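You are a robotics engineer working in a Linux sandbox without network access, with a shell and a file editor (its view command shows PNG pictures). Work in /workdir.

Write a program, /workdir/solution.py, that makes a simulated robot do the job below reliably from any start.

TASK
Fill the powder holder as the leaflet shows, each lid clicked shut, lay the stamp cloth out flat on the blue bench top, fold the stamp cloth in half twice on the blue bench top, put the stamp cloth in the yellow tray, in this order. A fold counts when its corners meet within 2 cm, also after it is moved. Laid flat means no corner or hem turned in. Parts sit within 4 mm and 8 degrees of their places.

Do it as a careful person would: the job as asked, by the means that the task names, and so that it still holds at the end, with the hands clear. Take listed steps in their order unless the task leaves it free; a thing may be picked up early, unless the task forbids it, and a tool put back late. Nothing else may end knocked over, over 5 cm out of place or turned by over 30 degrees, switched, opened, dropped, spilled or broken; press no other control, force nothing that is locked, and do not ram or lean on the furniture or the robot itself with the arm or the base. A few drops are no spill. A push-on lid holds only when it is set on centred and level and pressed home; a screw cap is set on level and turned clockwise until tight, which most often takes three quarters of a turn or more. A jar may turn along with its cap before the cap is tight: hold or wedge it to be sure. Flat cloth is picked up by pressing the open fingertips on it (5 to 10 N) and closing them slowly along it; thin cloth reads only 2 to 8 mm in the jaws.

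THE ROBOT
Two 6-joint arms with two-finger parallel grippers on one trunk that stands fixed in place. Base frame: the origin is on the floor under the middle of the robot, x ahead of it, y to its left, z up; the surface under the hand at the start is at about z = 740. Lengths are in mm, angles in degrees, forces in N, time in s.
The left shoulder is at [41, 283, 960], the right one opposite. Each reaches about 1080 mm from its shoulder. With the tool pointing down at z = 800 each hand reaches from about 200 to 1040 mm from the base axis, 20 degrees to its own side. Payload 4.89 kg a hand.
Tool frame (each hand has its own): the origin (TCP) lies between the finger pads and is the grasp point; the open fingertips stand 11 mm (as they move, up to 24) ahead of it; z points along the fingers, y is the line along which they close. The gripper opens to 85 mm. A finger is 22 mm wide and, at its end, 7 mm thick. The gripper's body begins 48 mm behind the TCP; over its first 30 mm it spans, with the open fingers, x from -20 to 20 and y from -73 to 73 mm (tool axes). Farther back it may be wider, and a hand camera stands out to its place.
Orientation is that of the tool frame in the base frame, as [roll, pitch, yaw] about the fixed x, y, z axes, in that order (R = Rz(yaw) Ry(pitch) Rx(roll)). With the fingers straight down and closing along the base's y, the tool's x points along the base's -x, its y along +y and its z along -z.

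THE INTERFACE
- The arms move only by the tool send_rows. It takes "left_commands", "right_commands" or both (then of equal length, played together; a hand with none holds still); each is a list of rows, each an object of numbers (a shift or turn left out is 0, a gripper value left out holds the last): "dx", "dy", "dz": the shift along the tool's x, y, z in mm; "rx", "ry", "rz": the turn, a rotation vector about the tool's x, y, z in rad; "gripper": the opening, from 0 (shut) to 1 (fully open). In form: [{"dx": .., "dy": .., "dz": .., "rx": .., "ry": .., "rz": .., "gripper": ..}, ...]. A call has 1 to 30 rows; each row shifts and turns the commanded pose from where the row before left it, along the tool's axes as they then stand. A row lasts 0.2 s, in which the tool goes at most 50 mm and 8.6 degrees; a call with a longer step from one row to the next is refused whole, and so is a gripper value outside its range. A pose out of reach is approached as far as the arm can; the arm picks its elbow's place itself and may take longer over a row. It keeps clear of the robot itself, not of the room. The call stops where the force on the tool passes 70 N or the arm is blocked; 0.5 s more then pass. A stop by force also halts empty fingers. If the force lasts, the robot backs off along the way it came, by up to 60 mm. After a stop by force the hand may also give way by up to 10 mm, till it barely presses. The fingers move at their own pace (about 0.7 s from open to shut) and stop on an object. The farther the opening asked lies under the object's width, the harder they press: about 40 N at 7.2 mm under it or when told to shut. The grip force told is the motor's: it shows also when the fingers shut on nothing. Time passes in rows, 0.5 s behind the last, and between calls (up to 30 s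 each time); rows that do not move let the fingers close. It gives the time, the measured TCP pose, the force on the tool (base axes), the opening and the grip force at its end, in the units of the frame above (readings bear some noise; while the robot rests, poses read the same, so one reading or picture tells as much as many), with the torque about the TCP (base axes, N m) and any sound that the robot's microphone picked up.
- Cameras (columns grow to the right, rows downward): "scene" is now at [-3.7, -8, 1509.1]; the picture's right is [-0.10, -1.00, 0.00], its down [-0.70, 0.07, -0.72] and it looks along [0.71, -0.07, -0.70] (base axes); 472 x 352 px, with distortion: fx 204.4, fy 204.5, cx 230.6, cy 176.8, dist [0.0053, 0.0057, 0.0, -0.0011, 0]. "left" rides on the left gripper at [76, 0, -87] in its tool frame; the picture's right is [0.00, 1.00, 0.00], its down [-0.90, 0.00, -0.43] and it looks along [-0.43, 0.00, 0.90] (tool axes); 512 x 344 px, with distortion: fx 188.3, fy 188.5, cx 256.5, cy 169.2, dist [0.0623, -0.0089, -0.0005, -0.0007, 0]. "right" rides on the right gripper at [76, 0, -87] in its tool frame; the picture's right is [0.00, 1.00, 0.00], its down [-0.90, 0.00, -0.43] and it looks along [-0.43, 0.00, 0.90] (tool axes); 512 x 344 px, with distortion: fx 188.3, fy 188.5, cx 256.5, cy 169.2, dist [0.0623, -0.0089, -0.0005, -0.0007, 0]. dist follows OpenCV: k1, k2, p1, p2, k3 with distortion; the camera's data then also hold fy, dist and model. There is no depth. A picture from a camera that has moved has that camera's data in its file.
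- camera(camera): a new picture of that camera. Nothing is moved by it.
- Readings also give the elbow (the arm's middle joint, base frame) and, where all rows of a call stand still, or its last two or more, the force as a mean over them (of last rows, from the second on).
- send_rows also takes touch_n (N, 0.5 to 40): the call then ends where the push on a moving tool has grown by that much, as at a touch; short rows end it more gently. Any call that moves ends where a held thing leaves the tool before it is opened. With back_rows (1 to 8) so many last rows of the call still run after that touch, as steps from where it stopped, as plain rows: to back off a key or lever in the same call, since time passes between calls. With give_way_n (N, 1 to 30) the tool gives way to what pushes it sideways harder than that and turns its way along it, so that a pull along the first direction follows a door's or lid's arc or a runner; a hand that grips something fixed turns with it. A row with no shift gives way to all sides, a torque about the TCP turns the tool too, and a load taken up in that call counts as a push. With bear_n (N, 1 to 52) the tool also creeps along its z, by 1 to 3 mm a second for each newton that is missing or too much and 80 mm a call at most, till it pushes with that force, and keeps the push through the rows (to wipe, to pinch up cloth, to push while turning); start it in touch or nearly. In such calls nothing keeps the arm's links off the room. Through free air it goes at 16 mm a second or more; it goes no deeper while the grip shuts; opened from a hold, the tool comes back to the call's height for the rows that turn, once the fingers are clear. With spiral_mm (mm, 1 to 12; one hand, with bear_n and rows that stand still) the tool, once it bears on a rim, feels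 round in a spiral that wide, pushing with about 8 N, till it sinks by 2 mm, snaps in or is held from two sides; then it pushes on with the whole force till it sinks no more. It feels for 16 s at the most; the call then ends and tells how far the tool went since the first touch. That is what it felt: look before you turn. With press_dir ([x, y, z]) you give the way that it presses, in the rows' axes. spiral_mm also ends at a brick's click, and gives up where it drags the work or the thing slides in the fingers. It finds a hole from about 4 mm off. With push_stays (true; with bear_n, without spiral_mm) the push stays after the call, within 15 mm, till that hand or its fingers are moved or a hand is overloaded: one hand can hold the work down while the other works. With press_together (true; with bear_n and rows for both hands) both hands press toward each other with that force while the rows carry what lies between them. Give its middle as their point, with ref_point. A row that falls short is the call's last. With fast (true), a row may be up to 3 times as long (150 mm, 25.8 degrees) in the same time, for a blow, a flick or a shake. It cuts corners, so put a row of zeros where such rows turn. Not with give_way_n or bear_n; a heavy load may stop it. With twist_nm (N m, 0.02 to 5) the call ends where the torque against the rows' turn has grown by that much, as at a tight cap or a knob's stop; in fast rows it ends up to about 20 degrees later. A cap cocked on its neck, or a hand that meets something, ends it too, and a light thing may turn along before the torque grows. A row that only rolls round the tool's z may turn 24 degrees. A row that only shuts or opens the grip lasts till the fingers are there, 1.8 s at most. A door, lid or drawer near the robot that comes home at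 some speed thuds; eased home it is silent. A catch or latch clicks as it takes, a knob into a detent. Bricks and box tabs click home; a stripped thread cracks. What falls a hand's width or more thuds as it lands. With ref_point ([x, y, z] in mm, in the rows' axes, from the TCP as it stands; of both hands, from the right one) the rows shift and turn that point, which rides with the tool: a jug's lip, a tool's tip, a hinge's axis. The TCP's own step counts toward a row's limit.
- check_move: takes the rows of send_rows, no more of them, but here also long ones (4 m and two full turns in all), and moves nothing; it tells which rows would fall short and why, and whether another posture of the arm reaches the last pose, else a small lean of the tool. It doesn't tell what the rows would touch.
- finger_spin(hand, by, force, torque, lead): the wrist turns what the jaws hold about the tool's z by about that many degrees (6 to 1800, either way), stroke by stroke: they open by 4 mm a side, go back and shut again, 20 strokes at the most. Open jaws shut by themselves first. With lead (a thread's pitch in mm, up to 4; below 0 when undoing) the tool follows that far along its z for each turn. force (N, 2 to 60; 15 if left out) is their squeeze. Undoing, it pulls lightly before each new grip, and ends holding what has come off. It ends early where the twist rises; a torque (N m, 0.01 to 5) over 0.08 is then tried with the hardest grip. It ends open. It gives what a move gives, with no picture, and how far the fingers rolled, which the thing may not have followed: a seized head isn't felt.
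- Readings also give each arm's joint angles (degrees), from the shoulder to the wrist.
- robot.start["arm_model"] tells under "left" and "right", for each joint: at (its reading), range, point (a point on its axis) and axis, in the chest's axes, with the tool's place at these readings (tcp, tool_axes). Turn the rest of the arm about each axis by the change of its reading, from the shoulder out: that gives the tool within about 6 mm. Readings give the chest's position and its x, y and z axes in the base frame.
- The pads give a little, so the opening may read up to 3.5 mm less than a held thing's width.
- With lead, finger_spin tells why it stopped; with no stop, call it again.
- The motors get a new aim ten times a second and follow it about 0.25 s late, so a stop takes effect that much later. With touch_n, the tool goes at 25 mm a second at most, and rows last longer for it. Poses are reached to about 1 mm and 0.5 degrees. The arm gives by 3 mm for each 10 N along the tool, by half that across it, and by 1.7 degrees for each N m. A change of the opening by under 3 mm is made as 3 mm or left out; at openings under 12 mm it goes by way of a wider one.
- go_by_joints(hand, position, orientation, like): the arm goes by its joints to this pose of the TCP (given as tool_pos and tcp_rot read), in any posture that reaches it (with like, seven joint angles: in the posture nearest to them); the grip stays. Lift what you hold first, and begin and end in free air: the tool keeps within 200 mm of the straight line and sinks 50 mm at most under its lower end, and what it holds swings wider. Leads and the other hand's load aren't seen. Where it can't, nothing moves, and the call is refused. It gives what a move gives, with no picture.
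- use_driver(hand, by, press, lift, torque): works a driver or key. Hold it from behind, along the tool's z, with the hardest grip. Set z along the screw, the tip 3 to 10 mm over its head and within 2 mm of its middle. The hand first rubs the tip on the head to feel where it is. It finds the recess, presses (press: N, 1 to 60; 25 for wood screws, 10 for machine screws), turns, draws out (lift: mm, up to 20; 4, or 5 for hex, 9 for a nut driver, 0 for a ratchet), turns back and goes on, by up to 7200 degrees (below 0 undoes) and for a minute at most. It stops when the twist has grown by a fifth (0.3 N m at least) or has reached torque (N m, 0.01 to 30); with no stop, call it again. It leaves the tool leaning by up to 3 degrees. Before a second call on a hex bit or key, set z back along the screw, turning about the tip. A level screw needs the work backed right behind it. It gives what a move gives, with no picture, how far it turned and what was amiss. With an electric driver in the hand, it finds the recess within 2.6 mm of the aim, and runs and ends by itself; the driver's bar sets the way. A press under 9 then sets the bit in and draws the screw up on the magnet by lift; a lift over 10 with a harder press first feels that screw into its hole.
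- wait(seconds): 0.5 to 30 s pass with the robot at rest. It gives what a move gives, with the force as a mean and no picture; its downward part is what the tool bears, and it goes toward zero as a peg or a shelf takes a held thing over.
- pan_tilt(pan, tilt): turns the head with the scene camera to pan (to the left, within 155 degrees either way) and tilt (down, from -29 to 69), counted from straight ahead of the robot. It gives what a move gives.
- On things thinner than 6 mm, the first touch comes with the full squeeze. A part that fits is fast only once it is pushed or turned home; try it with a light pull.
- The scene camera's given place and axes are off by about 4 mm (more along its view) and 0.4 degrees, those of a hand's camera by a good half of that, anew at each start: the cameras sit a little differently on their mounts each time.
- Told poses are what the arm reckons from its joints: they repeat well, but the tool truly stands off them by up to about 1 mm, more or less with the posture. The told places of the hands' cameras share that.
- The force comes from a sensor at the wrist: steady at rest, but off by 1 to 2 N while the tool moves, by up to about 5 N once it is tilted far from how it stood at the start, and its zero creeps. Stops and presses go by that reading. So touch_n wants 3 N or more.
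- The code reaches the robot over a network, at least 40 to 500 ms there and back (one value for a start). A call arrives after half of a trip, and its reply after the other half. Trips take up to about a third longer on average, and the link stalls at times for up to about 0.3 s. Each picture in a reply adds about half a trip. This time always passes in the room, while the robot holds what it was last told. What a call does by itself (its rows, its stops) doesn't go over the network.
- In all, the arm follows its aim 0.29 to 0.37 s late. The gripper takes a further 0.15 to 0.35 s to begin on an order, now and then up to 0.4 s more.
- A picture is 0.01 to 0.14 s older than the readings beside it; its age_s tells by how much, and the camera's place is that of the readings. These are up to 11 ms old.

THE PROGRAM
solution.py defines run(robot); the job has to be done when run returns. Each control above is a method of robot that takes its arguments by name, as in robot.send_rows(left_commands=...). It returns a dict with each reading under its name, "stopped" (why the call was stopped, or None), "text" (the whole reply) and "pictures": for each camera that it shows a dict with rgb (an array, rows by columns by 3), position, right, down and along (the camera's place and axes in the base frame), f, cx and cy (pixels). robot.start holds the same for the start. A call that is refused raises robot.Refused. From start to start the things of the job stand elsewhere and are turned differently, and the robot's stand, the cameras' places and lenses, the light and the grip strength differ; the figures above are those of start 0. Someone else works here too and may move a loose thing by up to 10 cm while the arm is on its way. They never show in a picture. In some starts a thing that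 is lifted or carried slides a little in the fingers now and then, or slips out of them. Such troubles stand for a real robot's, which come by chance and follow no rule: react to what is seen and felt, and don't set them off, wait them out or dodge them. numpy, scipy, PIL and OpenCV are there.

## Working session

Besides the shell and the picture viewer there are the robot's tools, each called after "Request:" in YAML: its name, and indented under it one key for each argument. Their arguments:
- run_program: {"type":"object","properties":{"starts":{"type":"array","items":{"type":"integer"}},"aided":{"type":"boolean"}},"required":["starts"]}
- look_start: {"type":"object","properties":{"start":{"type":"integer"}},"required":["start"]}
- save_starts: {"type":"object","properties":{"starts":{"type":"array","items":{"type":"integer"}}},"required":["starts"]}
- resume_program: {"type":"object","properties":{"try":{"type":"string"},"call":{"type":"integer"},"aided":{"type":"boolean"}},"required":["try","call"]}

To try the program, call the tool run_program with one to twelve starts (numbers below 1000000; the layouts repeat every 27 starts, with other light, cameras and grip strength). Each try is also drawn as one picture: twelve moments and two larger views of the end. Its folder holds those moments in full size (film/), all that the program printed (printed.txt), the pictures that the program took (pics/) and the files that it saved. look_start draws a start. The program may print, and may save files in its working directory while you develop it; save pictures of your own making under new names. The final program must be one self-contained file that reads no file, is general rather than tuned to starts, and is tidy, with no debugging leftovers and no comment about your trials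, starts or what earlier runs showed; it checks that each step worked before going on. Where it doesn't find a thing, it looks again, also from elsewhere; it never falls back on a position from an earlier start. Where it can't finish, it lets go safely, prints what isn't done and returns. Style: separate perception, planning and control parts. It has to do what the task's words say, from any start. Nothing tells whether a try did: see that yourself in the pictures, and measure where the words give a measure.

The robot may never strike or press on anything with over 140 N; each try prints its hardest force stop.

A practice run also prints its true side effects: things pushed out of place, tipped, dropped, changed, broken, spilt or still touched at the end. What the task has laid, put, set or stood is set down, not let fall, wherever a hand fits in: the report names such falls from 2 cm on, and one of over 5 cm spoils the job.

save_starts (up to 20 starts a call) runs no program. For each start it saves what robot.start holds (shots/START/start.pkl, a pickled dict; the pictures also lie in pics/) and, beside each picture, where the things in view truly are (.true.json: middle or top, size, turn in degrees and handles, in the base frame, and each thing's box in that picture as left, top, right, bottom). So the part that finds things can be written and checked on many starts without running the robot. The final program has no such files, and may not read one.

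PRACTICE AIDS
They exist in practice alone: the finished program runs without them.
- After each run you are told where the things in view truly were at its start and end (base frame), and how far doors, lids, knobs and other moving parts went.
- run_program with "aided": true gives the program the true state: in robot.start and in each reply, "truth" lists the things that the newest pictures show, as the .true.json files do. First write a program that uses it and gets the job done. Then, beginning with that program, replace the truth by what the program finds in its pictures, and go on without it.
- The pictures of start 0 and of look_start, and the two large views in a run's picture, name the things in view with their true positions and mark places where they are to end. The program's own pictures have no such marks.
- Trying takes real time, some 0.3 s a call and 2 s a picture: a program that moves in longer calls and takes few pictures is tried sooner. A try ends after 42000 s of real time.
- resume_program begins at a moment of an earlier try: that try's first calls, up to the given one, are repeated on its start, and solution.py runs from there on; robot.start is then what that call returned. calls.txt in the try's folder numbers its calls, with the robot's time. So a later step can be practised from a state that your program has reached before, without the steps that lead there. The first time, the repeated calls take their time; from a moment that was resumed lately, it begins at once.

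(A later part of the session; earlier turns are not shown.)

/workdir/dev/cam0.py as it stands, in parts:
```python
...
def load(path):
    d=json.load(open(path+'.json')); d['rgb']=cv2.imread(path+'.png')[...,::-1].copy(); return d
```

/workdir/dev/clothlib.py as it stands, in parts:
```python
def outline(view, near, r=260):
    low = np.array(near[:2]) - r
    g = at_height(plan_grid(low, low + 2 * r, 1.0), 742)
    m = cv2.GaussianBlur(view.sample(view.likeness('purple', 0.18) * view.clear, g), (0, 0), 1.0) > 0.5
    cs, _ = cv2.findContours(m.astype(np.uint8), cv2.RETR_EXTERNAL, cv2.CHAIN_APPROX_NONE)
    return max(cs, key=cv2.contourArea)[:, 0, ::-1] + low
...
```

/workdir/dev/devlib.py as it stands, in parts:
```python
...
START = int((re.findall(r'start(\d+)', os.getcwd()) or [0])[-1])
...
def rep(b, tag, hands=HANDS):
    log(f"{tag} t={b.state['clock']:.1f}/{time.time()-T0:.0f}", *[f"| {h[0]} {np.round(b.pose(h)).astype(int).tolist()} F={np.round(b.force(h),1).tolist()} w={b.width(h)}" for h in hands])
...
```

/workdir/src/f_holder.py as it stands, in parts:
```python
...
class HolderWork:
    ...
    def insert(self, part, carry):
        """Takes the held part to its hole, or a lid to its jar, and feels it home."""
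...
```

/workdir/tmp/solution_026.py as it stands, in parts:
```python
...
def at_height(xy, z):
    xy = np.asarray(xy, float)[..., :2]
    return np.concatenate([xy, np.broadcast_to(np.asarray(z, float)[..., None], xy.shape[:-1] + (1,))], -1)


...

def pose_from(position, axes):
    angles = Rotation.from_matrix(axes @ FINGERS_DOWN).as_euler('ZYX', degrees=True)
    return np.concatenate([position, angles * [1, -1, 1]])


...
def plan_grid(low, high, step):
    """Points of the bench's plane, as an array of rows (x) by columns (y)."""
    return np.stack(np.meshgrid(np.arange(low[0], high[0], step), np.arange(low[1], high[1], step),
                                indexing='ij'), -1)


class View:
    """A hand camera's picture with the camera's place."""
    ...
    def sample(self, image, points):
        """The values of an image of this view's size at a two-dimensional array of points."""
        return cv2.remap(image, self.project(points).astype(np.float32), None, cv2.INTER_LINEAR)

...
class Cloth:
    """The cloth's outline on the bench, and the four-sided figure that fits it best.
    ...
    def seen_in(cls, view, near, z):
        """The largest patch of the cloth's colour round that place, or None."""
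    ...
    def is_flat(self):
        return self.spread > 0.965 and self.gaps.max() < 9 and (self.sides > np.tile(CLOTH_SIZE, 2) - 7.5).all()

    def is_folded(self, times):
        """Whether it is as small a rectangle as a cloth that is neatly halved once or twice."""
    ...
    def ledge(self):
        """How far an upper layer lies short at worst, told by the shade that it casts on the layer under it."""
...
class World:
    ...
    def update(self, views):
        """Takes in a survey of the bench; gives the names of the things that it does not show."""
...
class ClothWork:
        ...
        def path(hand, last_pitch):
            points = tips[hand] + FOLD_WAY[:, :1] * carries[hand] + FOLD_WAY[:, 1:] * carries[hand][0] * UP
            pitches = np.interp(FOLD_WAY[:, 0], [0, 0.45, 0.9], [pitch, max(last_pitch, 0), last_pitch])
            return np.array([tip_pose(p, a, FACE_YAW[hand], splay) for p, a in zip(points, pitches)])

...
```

View /workdir/runs/026_start674/film.png

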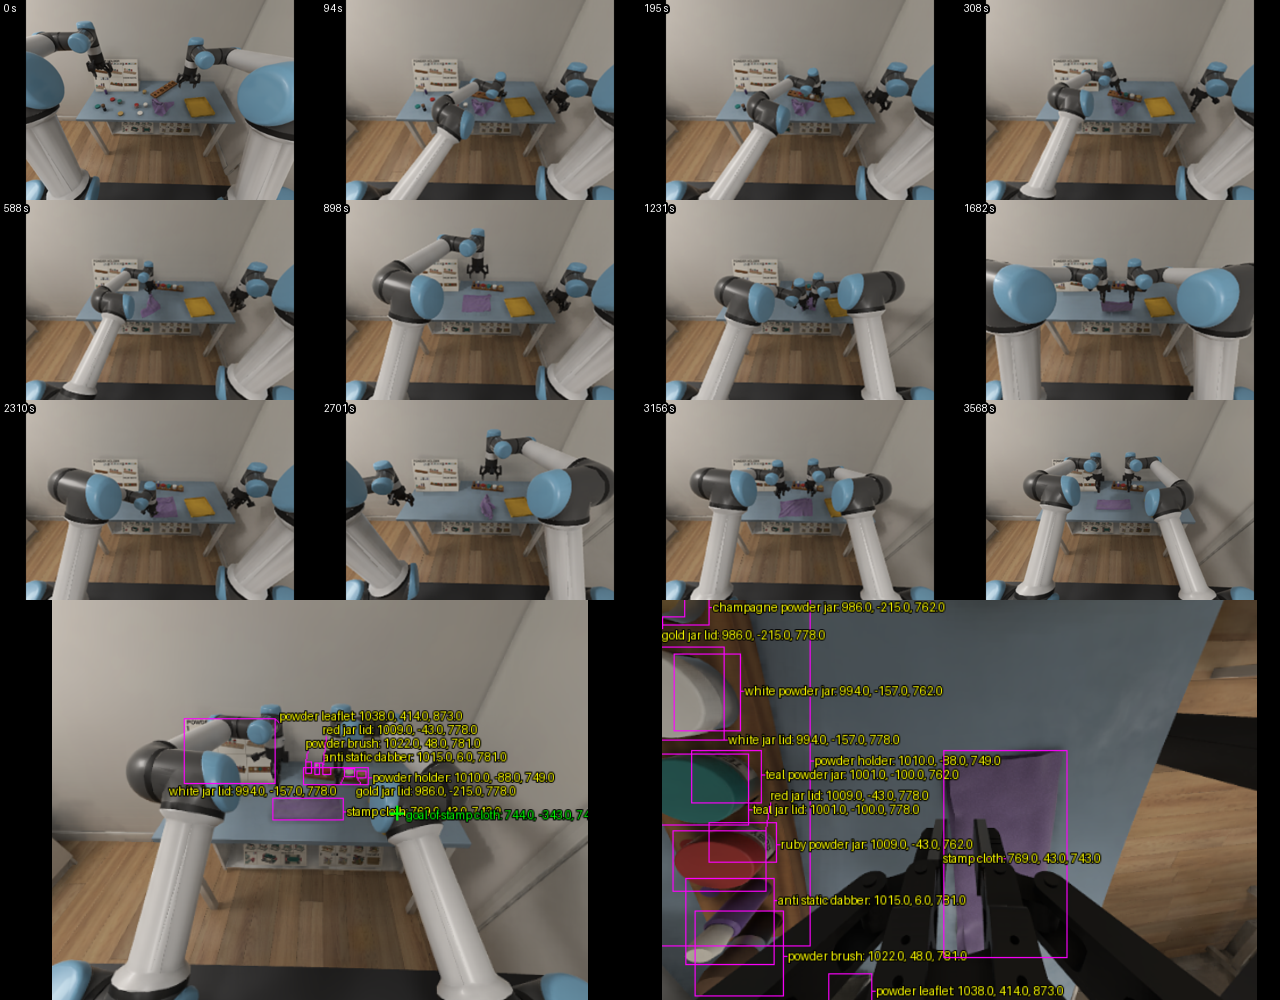

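```bash
cd /workdir && cat runs/026_start674/pics/999_left.json | head -c 900; echo; sed -n 1,3p runs/026_start674/calls.txt; cat dev/devlib.py | head -40; cat tmp/mont.py
cat > tmp/rep.py <<'E'
"""replay cloth looks of an unaided run: rep.py RUN START"""
import sys, glob, json, os, re
import numpy as np, cv2
from PIL import Image
G = {}; exec(open('/workdir/tmp/solution_026.py').read(), G); globals().update({k: v for k, v in G.items() if not k.startswith('__')})
run, start = sys.argv[1:3]
d = f'/workdir/runs/{run}_start{start}'
calls = [l.split() for l in open(d + '/calls.txt') if l[0].isdigit()]
clock = {int(c[0]): float(c[1]) for c in calls}
files = sorted(glob.glob(d + '/pics/*.png'), key=lambda f: int(os.path.basename(f).split('_')[0]))
os.makedirs(f'/workdir/tmp/rep/{start}', exist_ok=True)
cast = {}; last = 0; ns = [int(os.path.basename(f).split('_')[0]) for f in files]
for f, n in zip(files, ns):
    hand = os.path.basename(f).split('_')[1][:-4]
    if hand == 'scene' or n == 0: continue
    j = json.load(open(f[:-4] + '.json')); j['rgb'] = np.array(Image.open(f).convert('RGB'))
    if hand not in cast: cast[hand] = View(j).cast
    p = np.array(j['position'])
    if abs(p[2] - 1127) > 4: continue
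    v = View(j, cast[hand])
    c = Cloth.seen_in(v, np.array([750, p[1]]), 742)
    if c is None: print(n, 'none'); continue
    s = 'FLAT' if c.is_flat() else 'F1' if c.is_folded(1) else 'F2' if c.is_folded(2) else ''
    print(n, f'+{n - last} t{clock.get(n, 0):.0f} {c.spread:.3f}', c.sides.round().astype(int).tolist(), 'g', c.gaps.round().astype(int).tolist(), 'c', c.centre.round().astype(int).tolist(), 'x0', int(c.outline[:, 0].min()), ('l%d' % c.ledge()) if c.spread < 0.56 and c.gaps.max() < 15 else '', s)
    last = n
    g = plan_grid(c.centre - 190, c.centre + 190, 1.0)
    img = v.sample(v.rgb, at_height(g, 742))[::-1, ::-1].clip(0, 255).astype(np.uint8).copy()
    cv2.putText(img, str(n), (4, 24), 0, 0.9, (255, 255, 0), 2)
    Image.fromarray(img).save(f'/workdir/tmp/rep/{start}/{n:04d}.png')
E
python3 tmp/rep.py 026 674 | tr -d ' ' | sed 's/+/ +/; s/t/ t/; s/\[/ [/g' | head -150
```

```text
{"position": [674.0, -49.8, 1125.6], "right": [0.0006, 1.0, -0.0007], "down": [0.9019, -0.0003, 0.4318], "along": [0.4318, -0.0009, -0.9019], "f": 188.3, "cx": 256.5, "cy": 169.2, "fy": 188.5, "dist": [0.0623, -0.0089, -0.0005, -0.0007, 0], "model": "radial", "age_s": 0.052}
1 2.4 s send_rows
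2 2.7 s camera
3 2.8 s camera


import time, os, pickle, re
T0 = time.time()
START = int((re.findall(r'start(\d+)', os.getcwd()) or [0])[-1])
def log(*a):
    with open('log.txt', 'a') as f: print(*[np.round(x, 1).tolist() if isinstance(x, (np.ndarray, float)) else x for x in a], file=f)
_send = Body.send
def send(self, rows, **o):
    ok = _send(self, rows, **o)
    if not ok: log('   !', round(self.state['clock'], 1), [l[:150] for l in self.state['text'].split('\n') if 'reach' in l or 'stop' in l])
    return ok
Body.send = send
def truth(b): return {t['name']: t for t in b.state.get('truth', [])}
def rep(b, tag, hands=HANDS):
    log(f"{tag} t={b.state['clock']:.1f}/{time.time()-T0:.0f}", *[f"| {h[0]} {np.round(b.pose(h)).astype(int).tolist()} F={np.round(b.force(h),1).tolist()} w={b.width(h)}" for h in hands])
def cl(b, tag):
    t = truth(b).get('stamp cloth')
    if not t: log('  ', tag, 'no truth'); return None
    c = np.array(t['own_corners'])
    log('  ', tag, (c-[0,0,740]).astype(int).tolist(), 'open', t['lies_open'], 'top', t['top_z'], 'sides', np.round(np.linalg.norm(c-np.roll(c,-1,0),axis=1)).astype(int).tolist())
    return c
def snap(b, view, name, c, r=190):
    g = plan_grid((c[0]-r, c[1]-r), (c[0]+r, c[1]+r), 1.0)[::-1, ::-1]
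    im = np.clip(view.sample(view.rgb, at_height(g, 742))*1.3, 0, 255).astype(np.uint8)
    t = truth(b).get('stamp cloth')
    for k, p in enumerate(t['own_corners'] if t else []):
        q = (int(c[1]+r-1-p[1]), int(c[0]+r-1-p[0])); cv2.circle(im, q, 2, (255,255,0), -1)
    cv2.putText(im, f'{START} {name}', (5,15), 0, .5, (255,255,255), 1)
    cv2.imwrite(f'top_{name}.png', im[..., ::-1])

Body.force = lambda self, hand: np.array(self.state[hand + '_contact_force'])
import sys, cv2, numpy as np
def mont(files, out, cols, scale=1.0, crop=None):
    ims=[]
    for f in files:
        im=cv2.imread(f)
        if crop: im=im[crop[1]:crop[3],crop[0]:crop[2]]
        im=cv2.resize(im,None,fx=scale,fy=scale,interpolation=cv2.INTER_CUBIC if scale>=1 else cv2.INTER_AREA)
        ims.append(im)
    h=max(i.shape[0] for i in ims); w=max(i.shape[1] for i in ims)
    rows=(len(ims)+cols-1)//cols
    M=np.zeros((rows*h,cols*w,3),np.uint8)
    for k,i in enumerate(ims):
        M[k//cols*h:k//cols*h+i.shape[0],k%cols*w:k%cols*w+i.shape[1]]=i
    cv2.imwrite(out,M)
if __name__=='__main__':
    mont(sys.argv[4:],sys.argv[1],int(sys.argv[2]),float(sys.argv[3]))
257 +257 t4910.319 [215,138,66,206]g [14,51,6,2]c [742,-25]x0635
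274 +17 t5330.692 [253,144,282,242]g [8,17,21,22]c [744,33]x0617
282 +8 t5520.903 [279,235,273,243]g [3,26,6,6]c [694,57]x0570
297 +15 t5930.996 [293,244,296,246]g [4,2,3,3]c [727,7]x0599FLAT
305 +8 t6150.990 [293,243,297,244]g [4,1,3,3]c [705,1]x0582FLAT
314 +9 t6340.497 [292,122,300,121]g [0,1,7,3]c [766,0]x0704l0F1
321 +7 t6500.484 [285,122,295,121]g [2,3,7,3]c [722,18]x0574l8F1
330 +9 t6680.247 [144,126,145,122]g [6,0,3,4]c [802,16]x0729l19
344 +14 t6990.348 [303,205,177,46]g [37,28,72,12]c [752,70]x0619
360 +16 t7340.613 [417,7,289,309]g [67,28,11,3]c [752,12]x0613
362 +2 t7400.612 [418,8,288,309]g [67,28,12,3]c [752,11]x0613
370 +8 t7610.618 [299,243,65,345]g [18,2,3,9]c [685,-16]x0579
384 +14 t8020.986 [295,243,293,243]g [2,3,2,2]c [744,14]x0596FLAT
392 +8 t8200.985 [293,243,294,243]g [2,4,3,2]c [729,15]x0581FLAT
400 +8 t8380.499 [243,147,249,147]g [0,1,3,5]c [804,14]x0729l0F1
408 +8 t8570.487 [239,147,244,145]g [1,3,6,4]c [695,14]x0570l8F1
416 +8 t8780.255 [151,122,149,124]g [7,2,2,3]c [761,11]x0694l13
430 +14 t9100.393 [259,172,213,105]g [13,6,25,40]c [784,-91]x0669
446 +16 t9460.488 [240,96,246,232]g [10,14,20,84]c [817,14]x0693
462 +16 t9880.588 [137,214,267,246]g [33,7,3,21]c [767,57]x0632
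478 +16 t10220.705 [252,212,248,195]g [16,4,5,9]c [786,18]x0679
485 +7 t10420.699 [250,207,247,196]g [15,4,7,9]c [680,13]x0575
500 +15 t10730.841 [248,244,251,245]g [2,4,4,3]c [780,1]x0649
515 +15 t11110.864 [250,244,261,245]g [6,3,6,8]c [748,25]x0617
523 +8 t11310.899 [281,243,254,244]g [9,5,4,3]c [715,29]x0579
537 +14 t11660.992 [293,244,297,244]g [4,4,6,11]c [746,7]x0597
555 +18 t12140.993 [297,244,294,245]g [7,3,3,4]c [730,-6]x0581FLAT
563 +8 t12380.498 [248,144,246,148]g [6,2,3,7]c [811,-5]x0737l0F1
571 +8 t12560.493 [244,146,246,146]g [6,6,5,6]c [697,14]x0570l8F1
579 +8 t12770.255 [147,124,154,123]g [3,6,4,4]c [766,12]x0700l8F2
581 +2 t12810.079 [123,43,123,52]g [4,5,1,1]c [768,-38]x0707l16
588 +7 t12960.254 [147,122,153,123]g [2,5,3,4]c [636,12]x0575l8F2
600 +12 t13190.244 [147,121,147,123]g [5,4,2,11]c [742,-353]x0661l20
613 +13 t13470.368 [212,110,229,165]g [24,15,35,26]c [788,-90]x0681
629 +16 t13840.431 [254,214,587,267]g [7,16,270,37]c [775,-28]x0629
644 +15 t14180.785 [248,248,240,221]g [3,12,3,2]c [721,-9]x0601
652 +8 t14390.797 [245,246,241,232]g [3,12,3,6]c [699,-7]x0579
666 +14 t14760.988 [294,244,294,243]g [3,5,4,2]c [744,8]x0597FLAT
673 +7 t14940.987 [294,243,292,245]g [4,3,2,6]c [733,11]x0582FLAT
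680 +7 t15120.984 [294,244,292,243]g [4,2,2,7]c [732,11]x0581FLAT
689 +9 t15320.498 [244,146,250,145]g [2,3,5,3]c [817,13]x0734l8F1
696 +7 t15500.496 [240,147,247,148]g [1,3,6,4]c [697,14]x0570l8F1
704 +8 t15690.252 [148,123,152,120]g [2,2,3,4]c [765,11]x0697l9F2
706 +2 t15720.072 [121,41,118,49]g [6,7,1,1]c [770,-41]x0710l19
714 +8 t15980.254 [148,123,152,123]g [2,1,3,4]c [635,8]x0573l16
725 +11 t16290.255 [143,127,158,123]g [1,5,16,6]c [748,-353]x0667
738 +13 t16580.359 [290,140,90,217]g [41,25,3,38]c [792,-71]x0687
754 +16 t16950.663 [261,214,191,214]g [33,3,3,7]c [785,13]x0657
761 +7 t17180.647 [260,208,195,211]g [25,4,3,5]c [785,15]x0663
768 +7 t17350.645 [264,209,195,205]g [26,4,3,1]c [780,13]x0655
784 +16 t17720.616 [230,195,237,189]g [13,16,6,12]c [783,-6]x0670
799 +15 t18130.606 [233,176,234,206]g [15,9,3,6]c [773,12]x0672
806 +7 t18320.608 [229,181,236,205]g [16,6,7,3]c [675,21]x0579
821 +15 t18740.792 [248,235,240,236]g [4,3,4,1]c [772,12]x0648
836 +15 t19060.879 [263,243,254,245]g [3,5,4,13]c [736,27]x0595
850 +14 t19460.406 [211,235,265,136]g [45,25,68,13]c [780,85]x0658
865 +15 t19780.653 [269,205,243,169]g [5,27,14,3]c [738,9]x0602
872 +7 t19930.664 [252,164,262,215]g [16,4,8,8]c [737,10]x0596
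888 +16 t20250.612 [269,212,261,130]g [5,7,6,7]c [808,-6]x0692
890 +2 t20270.606 [269,211,262,128]g [6,5,7,5]c [808,-6]x0692
897 +7 t20430.610 [270,208,265,130]g [4,4,7,5]c [671,-30]x0578
911 +14 t20760.369 [269,148,283,83]g [19,37,44,15]c [761,101]x0625
926 +15 t21080.601 [298,245,265,88]g [12,4,9,7]c [790,3]x0662
929 +3 t21100.599 [297,245,265,87]g [11,3,8,6]c [789,4]x0661
936 +7 t21390.621 [300,247,260,97]g [20,9,3,2]c [795,8]x0661
943 +7 t21550.689 [294,260,265,124]g [8,20,1,3]c [685,-24]x0579
960 +17 t21990.689 [295,262,265,122]g [8,20,1,4]c [685,-24]x0578
967 +7 t22160.677 [295,255,258,127]g [6,18,3,3]c [725,-24]x0613
981 +14 t22430.419 [293,217,310,12]g [22,28,96,21]c [768,-53]x0661
988 +7 t22580.416 [305,228,277,6]g [10,28,42,24]c [763,-49]x0658
999 +11 t22700.416 [304,227,278,5]g [11,29,43,25]c [764,-49]x0659
1014 +15 t23150.523 [374,7,276,277]g [36,48,11,7]c [757,12]x0631
1030 +16 t23570.717 [188,210,271,249]g [8,41,10,13]c [761,7]x0620
1037 +7 t23740.857 [261,243,258,236]g [6,3,8,5]c [720,-16]x0575
1039 +2 t23770.856 [262,242,257,237]g [6,3,8,5]c [720,-16]x0575
1046 +7 t23960.783 [243,238,236,236]g [6,5,6,6]c [747,-18]x0606
1053 +7 t24100.860 [262,245,257,236]g [6,3,8,5]c [718,-33]x0578
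1070 +17 t24530.861 [261,244,258,238]g [5,3,8,6]c [717,-32]x0576
1077 +7 t24710.769 [240,225,237,242]g [4,6,8,6]c [739,-34]x0609
1091 +14 t25060.378 [140,325,395,79]g [10,62,145,22]c [797,58]x0657
1106 +15 t25430.376 [201,231,316,25]g [13,48,20,25]c [815,64]x0682
1114 +8 t25600.383 [207,233,307,18]g [7,60,10,45]c [646,35]x0574
1128 +14 t26000.435 [36,389,272,252]g [17,72,24,9]c [784,7]x0662
1144 +16 t26410.407 [212,233,328,24]g [13,11,6,20]c [820,44]x0672
1159 +15 t26790.262 [200,183,299,9]g [14,23,37,10]c [832,44]x0750
1172 +13 t26940.264 [249,202,24,163]g [27,62,71,26]c [868,-112]x0784
1174 +2 t27010.254 [237,217,29,150]g [19,73,77,14]c [865,-111]x0784
1188 +14 t27410.372 [245,130,142,174]g [15,20,11,48]c [794,123]x0675
1203 +15 t27760.393 [304,43,205,214]g [10,38,17,29]c [821,2]x0726
1205 +2 t27800.390 [305,44,201,214]g [10,37,16,27]c [820,2]x0725
1220 +15 t28180.316 [208,59,317,198]g [22,21,36,56]c [808,-68]x0724
1222 +2 t28220.311 [212,62,308,189]g [21,16,39,50]c [808,-68]x0723
1235 +13 t28500.327 [318,58,331,109]g [14,10,33,66]c [741,-76]x0594
1247 +12 t28650.324 [317,62,326,107]g [16,9,40,61]c [742,-75]x0595
1262 +15 t28980.498 [262,106,266,261]g [31,25,11,6]c [777,-40]x0654
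1269 +7 t29130.487 [218,167,253,279]g [58,67,21,7]c [675,4]x0572
1283 +14 t29360.821 [242,190,291,260]g [5,41,11,18]c [783,7]x0650
1298 +15 t29750.928 [289,243,264,241]g [2,2,6,16]c [748,4]x0608
1305 +7 t29850.952 [289,239,287,240]g [4,9,1,3]c [735,8]x0581
1323 +18 t30300.953 [288,239,288,241]g [4,9,1,2]c [734,8]x0581
1330 +7 t30420.897 [270,243,268,237]g [4,10,9,4]c [769,7]x0623
1337 +7 t30580.963 [296,241,285,239]g [5,7,0,4]c [735,7]x0579
1354 +17 t30870.964 [294,241,287,240]g [5,7,2,3]c [735,7]x0579
1361 +7 t31000.904 [272,243,270,238]g [4,10,7,3]c [769,6]x0621
1374 +13 t31280.335 [257,72,249,162]g [3,9,38,45]c [764,-67]x0649
1385 +11 t31430.342 [260,89,230,158]g [4,7,24,39]c [763,-66]x0649
1402 +17 t31840.811 [292,192,291,213]g [14,9,5,4]c [772,11]x0658
1404 +2 t31870.808 [291,192,291,211]g [14,8,5,4]c [771,12]x0658
1411 +7 t32040.798 [291,187,289,214]g [17,9,3,1]c [689,26]x0579
1428 +17 t32310.799 [291,187,289,214]g [17,9,2,1]c [689,26]x0579
1435 +7 t32480.755 [296,178,264,216]g [24,2,13,3]c [729,20]x0615
1442 +7 t32620.757 [291,171,270,223]g [23,3,13,2]c [692,16]x0579
1459 +17 t32880.761 [290,172,272,222]g [24,3,12,2]c [692,17]x0578
1466 +7 t33040.743 [297,171,261,220]g [27,2,14,3]c [732,15]x0616
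1482 +16 t33440.788 [277,196,294,204]g [4,9,8,6]c [752,12]x0650
1489 +7 t33590.809 [291,188,290,217]g [11,9,2,1]c [690,15]x0579
1506 +17 t33890.809 [290,188,290,216]g [9,8,2,2]c [689,15]x0579
1513 +7 t34010.758 [294,178,268,214]g [12,4,12,2]c [728,10]x0615
1520 +7 t34220.760 [293,169,267,226]g [15,4,13,3]c [693,6]x0578
1537 +17 t34600.764 [294,171,266,225]g [17,4,15,2]c [692,6]x0577
1544 +7 t34750.742 [297,171,259,217]g [16,3,15,2]c [732,4]x0616
1560 +16 t35050.634 [294,156,291,159]g [12,3,5,5]c [738,16]x0656
1567 +7 t35160.810 [288,204,290,201]g [6,2,5,3]c [688,22]x0579
1584 +17 t35500.810 [289,204,290,200]g [6,2,5,4]c [687,22]x0580
1591 +7 t00.657 [290,168,280,166]g [5,7,0,0]c [712,20]x0618
1606 +15 t00.585 [289,157,293,136]g [6,5,8,8]c [758,21]x0682
1613 +7 t00.603 [292,166,288,134]g [5,6,4,4]c [657,22]x0579
1627 +14 t00.987 [292,242,293,246]g [3,3,6,5]c [717,11]x0592FLAT
1635 +8 t00.975 [294,242,291,241]g [3,2,7,4]c [731,11]x0608FLAT
1641 +6 t00.986 [292,242,295,245]g [4,1,6,6]c [706,39]x0582FLAT
1648 +7 t00.978 [294,242,291,242]g [3,2,5,4]c [729,39]x0606FLAT
1655 +7 t00.990 [293,243,294,245]g [4,1,7,4]c [711,43]x0581FLAT
1662 +7 t00.983 [292,240,294,245]g [3,1,6,5]c [704,39]x0581FLAT
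```

```bash
cd /workdir && for s in 666 668 671 676; do echo == $s; python3 tmp/rep.py 026 $s | sed -E 's/, /,/g; s/ c \[[-0-9,]*\]//; s/ t[0-9]+//; s/ x0 [0-9]+//; s/ g / /; s/ +/ /g'; done
```

```text
== 666
260 +260 0.253 [214,204,4,194] [12,23,9,11] 
274 +14 0.241 [165,27,246,206] [13,22,35,65] 
276 +2 0.260 [224,136,167,76] [19,22,48,8] 
290 +14 0.379 [210,273,327,32] [43,6,124,11] 
307 +17 0.599 [271,113,260,248] [30,3,8,20] 
323 +16 0.789 [250,230,249,230] [4,3,7,11] 
331 +8 0.823 [247,245,249,240] [2,13,5,22] 
346 +15 0.843 [247,252,246,247] [3,8,4,12] 
353 +7 0.836 [248,247,252,240] [12,2,8,2] 
368 +15 0.847 [247,246,252,245] [2,2,3,8] 
384 +16 0.786 [247,235,245,229] [1,9,2,14] 
400 +16 0.831 [294,219,296,189] [10,4,7,9] 
414 +14 0.417 [299,127,137,199] [22,29,5,3] 
430 +16 0.259 [287,64,217,109] [2,32,14,24] 
444 +14 0.283 [230,39,291,171] [11,6,5,95] 
460 +16 0.182 [195,137,200,3] [22,14,25,13] 
473 +13 0.324 [224,187,76,176] [17,36,17,38] 
489 +16 0.368 [305,92,228,151] [31,10,70,78] 
505 +16 0.702 [244,194,243,225] [8,10,20,15] 
512 +7 0.666 [233,204,221,230] [12,11,7,10] 
527 +15 0.835 [256,222,281,228] [10,3,7,2] 
542 +15 0.489 [294,121,294,118] [19,5,9,1] 
556 +14 0.320 [292,60,196,150] [13,21,38,48] 
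563 +7 0.313 [268,54,190,152] [11,32,20,51] 
580 +17 0.498 [331,249,270,21] [25,32,40,112] 
582 +2 0.492 [334,247,282,5] [17,32,36,129] 
598 +16 0.564 [225,130,243,229] [16,8,7,15] 
613 +15 0.668 [204,212,246,221] [10,2,8,10] 
629 +16 0.281 [168,166,144,156] [39,15,41,14] 
644 +15 0.374 [193,128,242,148] [24,14,14,27] 
660 +16 0.508 [148,190,249,205] [13,9,19,13] 
667 +7 0.476 [158,183,232,184] [8,12,16,15] 
681 +14 0.316 [173,78,196,190] [17,11,27,3] 
696 +15 0.441 [199,210,148,165] [2,11,15,16] 
712 +16 0.519 [169,199,234,190] [19,19,7,10] 
727 +15 0.538 [203,222,187,182] [20,18,8,5] 
743 +16 0.518 [190,185,188,205] [4,14,3,8] l8 
758 +15 0.833 [258,248,252,228] [12,11,5,3] 
765 +7 0.799 [261,246,225,231] [14,14,3,7] 
773 +8 0.852 [260,245,263,229] [15,12,5,2] 
787 +14 0.977 [294,243,295,241] [6,8,6,8] FLAT
805 +18 0.982 [291,242,297,245] [4,6,5,8] FLAT
812 +7 0.975 [293,247,293,240] [6,9,6,6] FLAT
820 +8 0.974 [287,243,298,242] [4,7,5,10] 
827 +7 0.953 [293,242,277,245] [6,9,4,7] 
835 +8 0.500 [246,150,251,143] [8,7,2,4] l8 F1
842 +7 0.480 [237,147,247,142] [8,5,2,5] l23 
849 +7 0.472 [241,141,232,147] [3,4,9,7] l23 
858 +9 0.259 [146,129,151,124] [2,7,3,3] l8 F2
860 none
867 +9 0.257 [149,127,150,124] [2,6,3,3] l10 F2
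878 +11 0.241 [142,123,145,121] [2,6,4,3] l17 
891 +13 0.279 [252,141,230,34] [14,18,17,11] 
905 +14 0.292 [268,139,149,98] [33,8,17,27] 
907 +2 0.289 [264,136,148,101] [32,6,18,27] 
922 +15 0.600 [171,194,257,244] [21,11,8,53] 
938 +16 0.816 [252,240,245,236] [10,3,7,3] 
945 +7 0.803 [251,238,238,241] [14,3,9,2] 
959 +14 0.976 [290,242,296,242] [5,6,6,3] FLAT
965 +6 0.976 [289,242,296,242] [4,5,6,3] 
972 +7 0.974 [292,242,292,243] [5,5,5,3] FLAT
980 +8 0.512 [247,150,249,148] [1,4,4,3] l0 F1
988 +8 0.496 [246,148,245,145] [1,5,6,3] l8 F1
996 +8 0.258 [151,125,151,124] [4,6,3,3] l0 F2
998 none
1005 +9 0.255 [151,123,150,123] [3,6,2,2] l0 F2
1016 +11 0.244 [143,123,147,120] [1,5,4,4] l8 F2
== 668
272 +272 0.317 [212,134,69,205] [14,55,3,3] 
289 +17 0.744 [251,149,302,259] [10,32,11,18] 
296 +7 0.838 [244,206,298,253] [4,6,11,7] 
311 +15 0.989 [293,244,292,245] [2,4,5,3] FLAT
319 +8 0.978 [296,240,290,243] [3,3,4,2] FLAT
326 +7 0.979 [295,244,287,243] [2,1,4,5] 
335 +9 0.496 [292,120,299,122] [1,3,6,3] l0 F1
342 +7 0.489 [289,121,297,121] [1,1,6,5] l8 F1
351 +9 0.258 [146,125,150,127] [3,2,4,4] l8 F2
353 none
361 +10 0.257 [146,126,149,127] [3,2,3,5] l8 F2
373 +12 0.247 [142,142,148,111] [3,13,6,3] l13 
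387 +14 0.347 [272,136,145,158] [12,3,24,80] 
389 +2 0.343 [262,136,190,116] [9,4,25,47] 
396 +7 0.347 [268,132,194,116] [9,4,18,51] 
412 +16 0.487 [247,87,243,212] [23,11,20,23] 
414 +2 0.488 [249,87,240,212] [23,9,19,22] 
430 +16 0.525 [365,112,203,210] [2,26,68,3] 
432 +2 0.524 [367,121,205,201] [7,36,70,1] 
448 +16 0.448 [278,195,235,69] [11,62,22,35] 
450 +2 0.441 [278,189,234,69] [12,63,20,36] 
466 +16 0.808 [267,252,244,209] [11,8,8,12] 
482 +16 0.840 [271,200,299,224] [9,35,9,6] 
489 +7 0.937 [284,235,292,238] [3,2,3,5] 
504 +15 0.986 [293,246,292,244] [2,1,7,7] FLAT
511 +7 0.964 [295,241,290,238] [3,5,8,5] 
517 +6 0.961 [294,241,289,237] [2,5,7,5] 
524 +7 0.963 [293,237,289,239] [3,1,8,0] 
532 +8 0.959 [294,235,292,238] [2,1,9,2] 
540 +8 0.501 [294,124,298,122] [2,1,6,4] l0 F1
547 +7 0.484 [285,121,296,121] [3,7,8,6] l8 F1
556 +9 0.257 [153,122,147,127] [9,3,2,7] l8 F2
558 none
565 +9 0.254 [152,121,147,127] [7,2,1,7] l11 F2
577 +12 0.245 [148,122,149,119] [4,3,5,5] l18 
590 +13 0.336 [186,174,307,67] [18,1,30,39] 
592 +2 0.327 [191,177,328,64] [26,4,34,55] 
608 +16 0.685 [186,232,305,203] [7,10,12,29] 
615 +7 0.731 [315,222,193,233] [7,26,13,9] 
629 +14 0.896 [264,243,301,221] [15,6,9,5] 
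645 +16 0.871 [286,218,294,213] [8,11,6,5] 
652 +7 0.936 [286,242,292,230] [2,4,6,7] 
667 +15 0.954 [279,235,297,245] [1,5,6,6] 
677 +10 0.954 [279,236,297,244] [2,4,5,5] 
693 +16 0.909 [269,240,272,246] [9,3,4,8] 
700 +7 0.978 [291,241,298,242] [5,3,7,8] FLAT
714 +14 0.989 [293,243,297,243] [3,1,6,1] FLAT
720 +6 0.987 [294,243,295,242] [3,3,6,3] FLAT
728 +8 0.988 [296,243,289,245] [5,1,2,4] 
736 +8 0.501 [246,145,247,150] [6,2,3,4] l0 F1
743 +7 0.492 [244,146,246,146] [4,3,6,3] l0 F1
751 +8 0.254 [149,122,152,123] [6,3,3,4] l8 F2
753 none
761 +10 0.253 [149,122,152,123] [6,2,3,3] l11 F2
778 +17 0.253 [148,122,151,123] [5,3,3,4] l10 F2
780 none
787 +9 0.250 [149,121,150,122] [6,3,3,4] l12 F2
798 +11 0.252 [145,120,149,132] [5,4,8,11] l20 
812 +14 0.328 [225,127,205,105] [20,18,36,38] 
814 +2 0.313 [232,127,190,93] [16,8,39,30] 
829 +15 0.728 [292,245,235,173] [8,2,26,31] 
836 +7 0.803 [293,205,280,222] [11,2,3,56] 
844 +8 0.800 [292,202,281,222] [12,2,3,58] 
859 +15 0.774 [247,214,285,211] [8,16,5,3] 
866 +7 0.798 [288,208,266,212] [11,8,12,3] 
882 +16 0.763 [290,198,295,180] [12,10,4,5] 
889 +7 0.969 [286,240,297,244] [2,8,4,7] 
906 +17 0.968 [286,239,297,245] [3,9,3,7] 
913 +7 0.859 [297,215,281,220] [5,15,3,6] 
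929 +16 0.856 [255,243,254,244] [3,11,2,7] 
936 +7 0.911 [278,241,264,245] [3,13,2,7] 
951 +15 0.986 [294,244,294,243] [2,3,4,3] FLAT
958 +7 0.954 [285,243,282,245] [5,4,5,3] 
974 +16 0.879 [285,224,295,211] [5,17,7,5] 
981 +7 0.917 [289,240,295,215] [6,6,8,5] 
995 +14 0.995 [296,246,292,244] [3,2,3,4] FLAT
1002 +7 0.981 [297,243,290,241] [3,4,2,5] FLAT
1009 +7 0.990 [296,244,289,245] [2,2,2,4] 
1017 +8 0.498 [296,120,301,121] [4,1,4,5] l0 F1
1025 +8 0.478 [277,114,301,126] [3,18,14,10] 
1032 +7 0.478 [277,116,302,124] [3,17,15,9] 
1040 +8 0.259 [148,129,149,124] [3,3,8,2] l8 F2
1042 none
1049 +9 0.259 [148,130,149,124] [2,3,8,2] l8 F2
1060 +11 0.249 [147,126,149,120] [4,3,7,2] l0 F2
== 671
279 +279 0.316 [213,136,64,209] [15,54,4,3] 
296 +17 0.645 [245,171,226,230] [14,18,27,17] 
303 +7 0.780 [257,219,232,247] [5,14,9,6] 
319 +16 0.833 [244,247,243,248] [3,4,3,3] 
335 +16 0.882 [253,245,266,247] [5,6,8,5] 
343 +8 0.919 [265,244,280,246] [4,5,15,3] 
358 +15 0.994 [294,244,296,247] [5,9,5,10] 
368 +10 1.000 [294,244,296,247] [5,4,5,4] FLAT
376 +8 0.998 [296,247,294,245] [5,5,7,4] FLAT
384 +8 0.504 [246,147,248,149] [4,2,2,4] l0 F1
392 +8 0.495 [246,147,245,146] [4,4,4,3] l0 F1
400 +8 0.261 [152,129,152,121] [1,11,2,3] l8 
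414 +14 0.279 [206,388,103,210] [10,21,252,39] 
428 +14 0.284 [200,226,45,198] [15,11,174,31] 
444 +16 0.218 [122,103,160,139] [27,15,10,29] 
457 +13 0.248 [235,76,92,201] [32,15,20,25] 
459 +2 0.242 [226,119,57,202] [36,15,10,25] 
473 +14 0.422 [207,182,242,169] [54,50,23,40] 
475 +2 0.420 [198,180,248,170] [53,46,18,42] 
491 +16 0.793 [161,229,341,309] [6,5,9,66] 
498 +7 0.797 [170,229,335,305] [5,8,8,59] 
514 +16 0.640 [277,246,292,119] [31,26,42,5] 
528 +14 0.334 [303,26,210,198] [26,13,11,39] 
543 +15 0.242 [295,185,150,30] [9,61,70,5] 
557 +14 0.244 [201,129,186,55] [18,4,51,15] 
559 +2 0.244 [203,126,183,54] [15,9,53,11] 
573 +14 0.278 [261,92,293,77] [29,14,52,27] 
575 +2 0.275 [259,80,296,88] [24,10,45,39] 
588 +13 0.321 [271,35,415,221] [39,14,17,144] 
604 +16 0.307 [143,167,229,102] [20,11,39,7] 
619 +15 0.279 [135,85,236,202] [9,24,12,83] 
633 +14 0.340 [253,105,137,182] [14,23,12,26] 
648 +15 0.414 [238,85,220,196] [14,7,15,20] 
662 +14 0.312 [259,134,205,90] [18,59,8,24] 
677 +15 0.238 [304,60,237,85] [16,39,25,35] 
691 +14 0.246 [252,137,178,44] [14,9,10,16] 
704 +13 0.274 [182,124,197,100] [15,15,14,18] 
718 +14 0.261 [208,114,197,90] [3,42,26,12] 
731 +13 0.295 [162,120,258,88] [3,29,24,12] 
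747 +16 0.810 [315,267,291,148] [14,36,6,5] 
749 +2 0.809 [315,271,292,144] [12,39,6,5] 
764 +15 0.814 [227,250,259,239] [2,6,5,4] 
771 +7 0.809 [224,248,260,239] [3,6,7,11] 
786 +15 0.998 [294,245,297,245] [9,2,2,4] 
792 +6 0.998 [293,246,296,245] [3,3,3,4] FLAT
799 +7 0.996 [297,244,293,246] [2,4,2,2] FLAT
806 +7 0.997 [296,245,293,246] [4,3,3,2] FLAT
814 +8 0.510 [247,151,250,147] [2,2,3,3] l0 F1
822 +8 0.499 [245,146,247,149] [3,4,3,2] l8 F1
830 +8 0.258 [150,124,149,126] [4,5,2,4] l8 F2
832 none
839 +9 0.257 [150,125,149,125] [4,5,2,2] l8 F2
850 +11 0.247 [144,124,148,121] [1,5,2,3] l0 F2
== 676
283 +283 0.433 [224,109,189,234] [14,45,18,60] 
300 +17 0.567 [184,151,242,263] [16,30,8,7] 
316 +16 0.865 [252,239,263,248] [3,5,4,1] 
324 +8 0.875 [251,240,271,245] [9,8,4,3] 
339 +15 0.995 [294,243,297,246] [3,2,12,3] 
345 +6 0.996 [292,245,298,245] [3,2,3,4] FLAT
353 +8 0.994 [296,244,294,244] [3,1,3,2] FLAT
361 +8 0.499 [248,145,248,146] [3,1,1,4] l0 F1
369 +8 0.508 [246,148,247,149] [4,2,3,5] l0 F1
378 +9 0.257 [151,121,151,126] [4,3,5,6] l0 F2
380 none
387 +9 0.254 [151,120,149,125] [4,2,3,5] l8 F2
399 +12 0.245 [145,129,144,120] [4,3,12,4] l20 
413 +14 0.350 [251,151,247,83] [9,10,38,24] 
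429 +16 0.412 [246,111,249,131] [10,6,11,9] l8 
431 +2 0.406 [247,110,247,126] [10,2,10,7] l11 
438 +7 0.472 [244,146,244,135] [10,9,8,1] l0 
453 +15 0.522 [246,153,263,149] [1,3,27,8] 
469 +16 0.506 [242,142,289,149] [10,6,21,30] 
476 +7 0.497 [242,130,290,155] [9,5,12,35] 
491 +15 0.561 [246,101,291,276] [4,4,25,108] 
507 +16 0.438 [328,242,256,18] [5,54,11,14] 
522 +15 0.544 [267,224,96,243] [29,8,3,31] 
538 +16 0.741 [252,191,263,230] [9,9,10,5] 
552 +14 0.350 [294,124,261,72] [7,10,7,27] 
567 +15 0.767 [291,166,294,219] [6,3,11,3] 
569 +2 0.763 [291,166,293,217] [7,4,11,3] 
577 +8 0.844 [290,193,290,233] [11,4,13,2] 
591 +14 0.974 [292,243,292,245] [4,10,6,8] 
606 +15 0.964 [285,246,293,245] [4,11,8,9] 
608 +2 0.967 [285,244,293,247] [3,11,7,9] 
615 +7 0.970 [291,243,290,248] [3,13,6,14] 
629 +14 0.988 [294,245,292,244] [7,3,14,4] 
640 +11 0.997 [294,244,296,244] [3,2,8,3] FLAT
647 +7 0.988 [297,242,291,244] [3,2,6,3] FLAT
654 +7 0.975 [295,235,292,246] [2,2,5,4] 
661 +7 0.963 [296,229,294,245] [3,1,4,3] 
670 +9 0.501 [299,122,301,124] [3,16,4,3] 
685 +15 0.366 [307,82,301,94] [3,4,6,3] l0 
692 +7 0.376 [306,67,296,115] [7,6,4,4] l22 
707 +15 0.506 [295,131,305,118] [4,6,20,4] 
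722 +15 0.620 [285,245,260,98] [4,10,17,13] 
725 +3 0.615 [285,244,258,97] [4,10,15,15] 
732 +7 0.622 [294,252,254,96] [7,9,18,13] 
746 +14 0.863 [280,243,291,200] [8,16,6,6] 
748 +2 0.867 [286,241,289,199] [1,16,6,6] 
755 +7 0.921 [286,235,293,231] [3,18,1,8] 
770 +15 0.977 [289,244,291,247] [10,4,7,6] 
784 +14 0.981 [292,243,292,248] [9,6,7,7] 
786 +2 0.985 [292,243,292,248] [6,5,7,7] FLAT
793 +7 0.979 [291,238,292,251] [7,5,5,7] FLAT
802 +9 0.496 [295,123,298,119] [1,11,6,5] l0 F1
809 +7 0.493 [287,123,297,123] [3,5,10,7] l11 F1
817 +8 0.260 [155,125,148,125] [8,5,4,5] l8 F2
819 none
826 +9 0.259 [149,125,153,124] [3,4,10,6] l9 F2
838 +12 0.245 [150,120,145,120] [4,6,3,5] l0 F2
```

```bash
cd /workdir && sed -n '936,968p' runs/026_start674/calls.txt | tr '\n' ';'; ls runs/026_start674/film; ls runs/026_start674/pics | grep png | sort -n | awk -F_ '$1>930 && $1<1000' | tr '\n' ' '; tail -3 runs/026_start674/calls.txt; cat runs/026_start674/printed.txt | head -3
```

```text
936 2139.3 s send_rows;937 2142.0 s send_rows;938 2144.4 s send_rows;939 2147.0 s send_rows;940 2148.5 s send_rows;941 2150.9 s send_rows;942 2153.4 s send_rows;943 2155.2 s send_rows;944 2156.7 s send_rows;945 2159.7 s send_rows;946 2159.8 s camera;947 2163.6 s send_rows;948 2165.2 s send_rows;949 2174.8 s send_rows;950 2176.8 s send_rows;951 2179.2 s send_rows;952 2180.9 s send_rows;953 2182.5 s send_rows;954 2185.1 s send_rows;955 2186.7 s send_rows;956 2189.5 s send_rows;957 2192.5 s send_rows;958 2194.3 s send_rows;959 2195.9 s send_rows;960 2199.0 s send_rows;961 2199.1 s camera;962 2204.0 s send_rows;963 2205.6 s send_rows;964 2207.2 s send_rows;965 2211.1 s send_rows;966 2212.7 s send_rows;967 2215.8 s send_rows;968 2215.8 s camera;00_0s.png
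01_94s.png
02_195s.png
03_308s.png
04_588s.png
05_898s.png
06_1231s.png
07_1682s.png
08_2310s.png
09_2701s.png
10_3156s.png
11_3568s.png
936_left.png 943_left.png 951_left.png 952_right.png 954_left.png 955_right.png 957_left.png 958_right.png 960_left.png 967_left.png 981_left.png 988_left.png 990_left.png 991_right.png 993_left.png 994_right.png 996_left.png 997_right.png 999_left.png 1588 3564.4 s send_rows
1589 3565.9 s send_rows
1590 3567.7 s send_rows
Looking again, as the fingers have no good hold of the cloth.
Looking again, as the hands are in each other's way.
Looking again, as the fingers have no good hold of the cloth.
```

```bash
cd /workdir && python3 - <<'E'
import sys; sys.path.insert(0, 'tmp')
from mont import mont
fs = [f'tmp/rep/{s}/{n:04d}.png' for s, n in [(674,330),(674,416),(671,400),(674,588),(674,600),(674,714),(674,725),(666,867),(666,878),(668,361),(668,373),(668,565),(668,577),(668,787),(668,798),(676,387),(676,399),(666,1016),(671,850),(676,838)]]
import cv2, numpy as np
ims=[]
for f in fs:
    im=cv2.imread(f)[85:295,85:295]; im=cv2.resize(np.clip(im*1.4,0,255).astype(np.uint8),None,fx=1.4,fy=1.4,interpolation=cv2.INTER_CUBIC); cv2.putText(im,f[8:-4],(3,14),0,.5,(0,255,255),1); ims.append(im)
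cv2.imwrite('tmp/a.png', np.vstack([np.hstack(ims[k:k+5]) for k in range(0,20,5)]))
E
```

```text
(no output)
```

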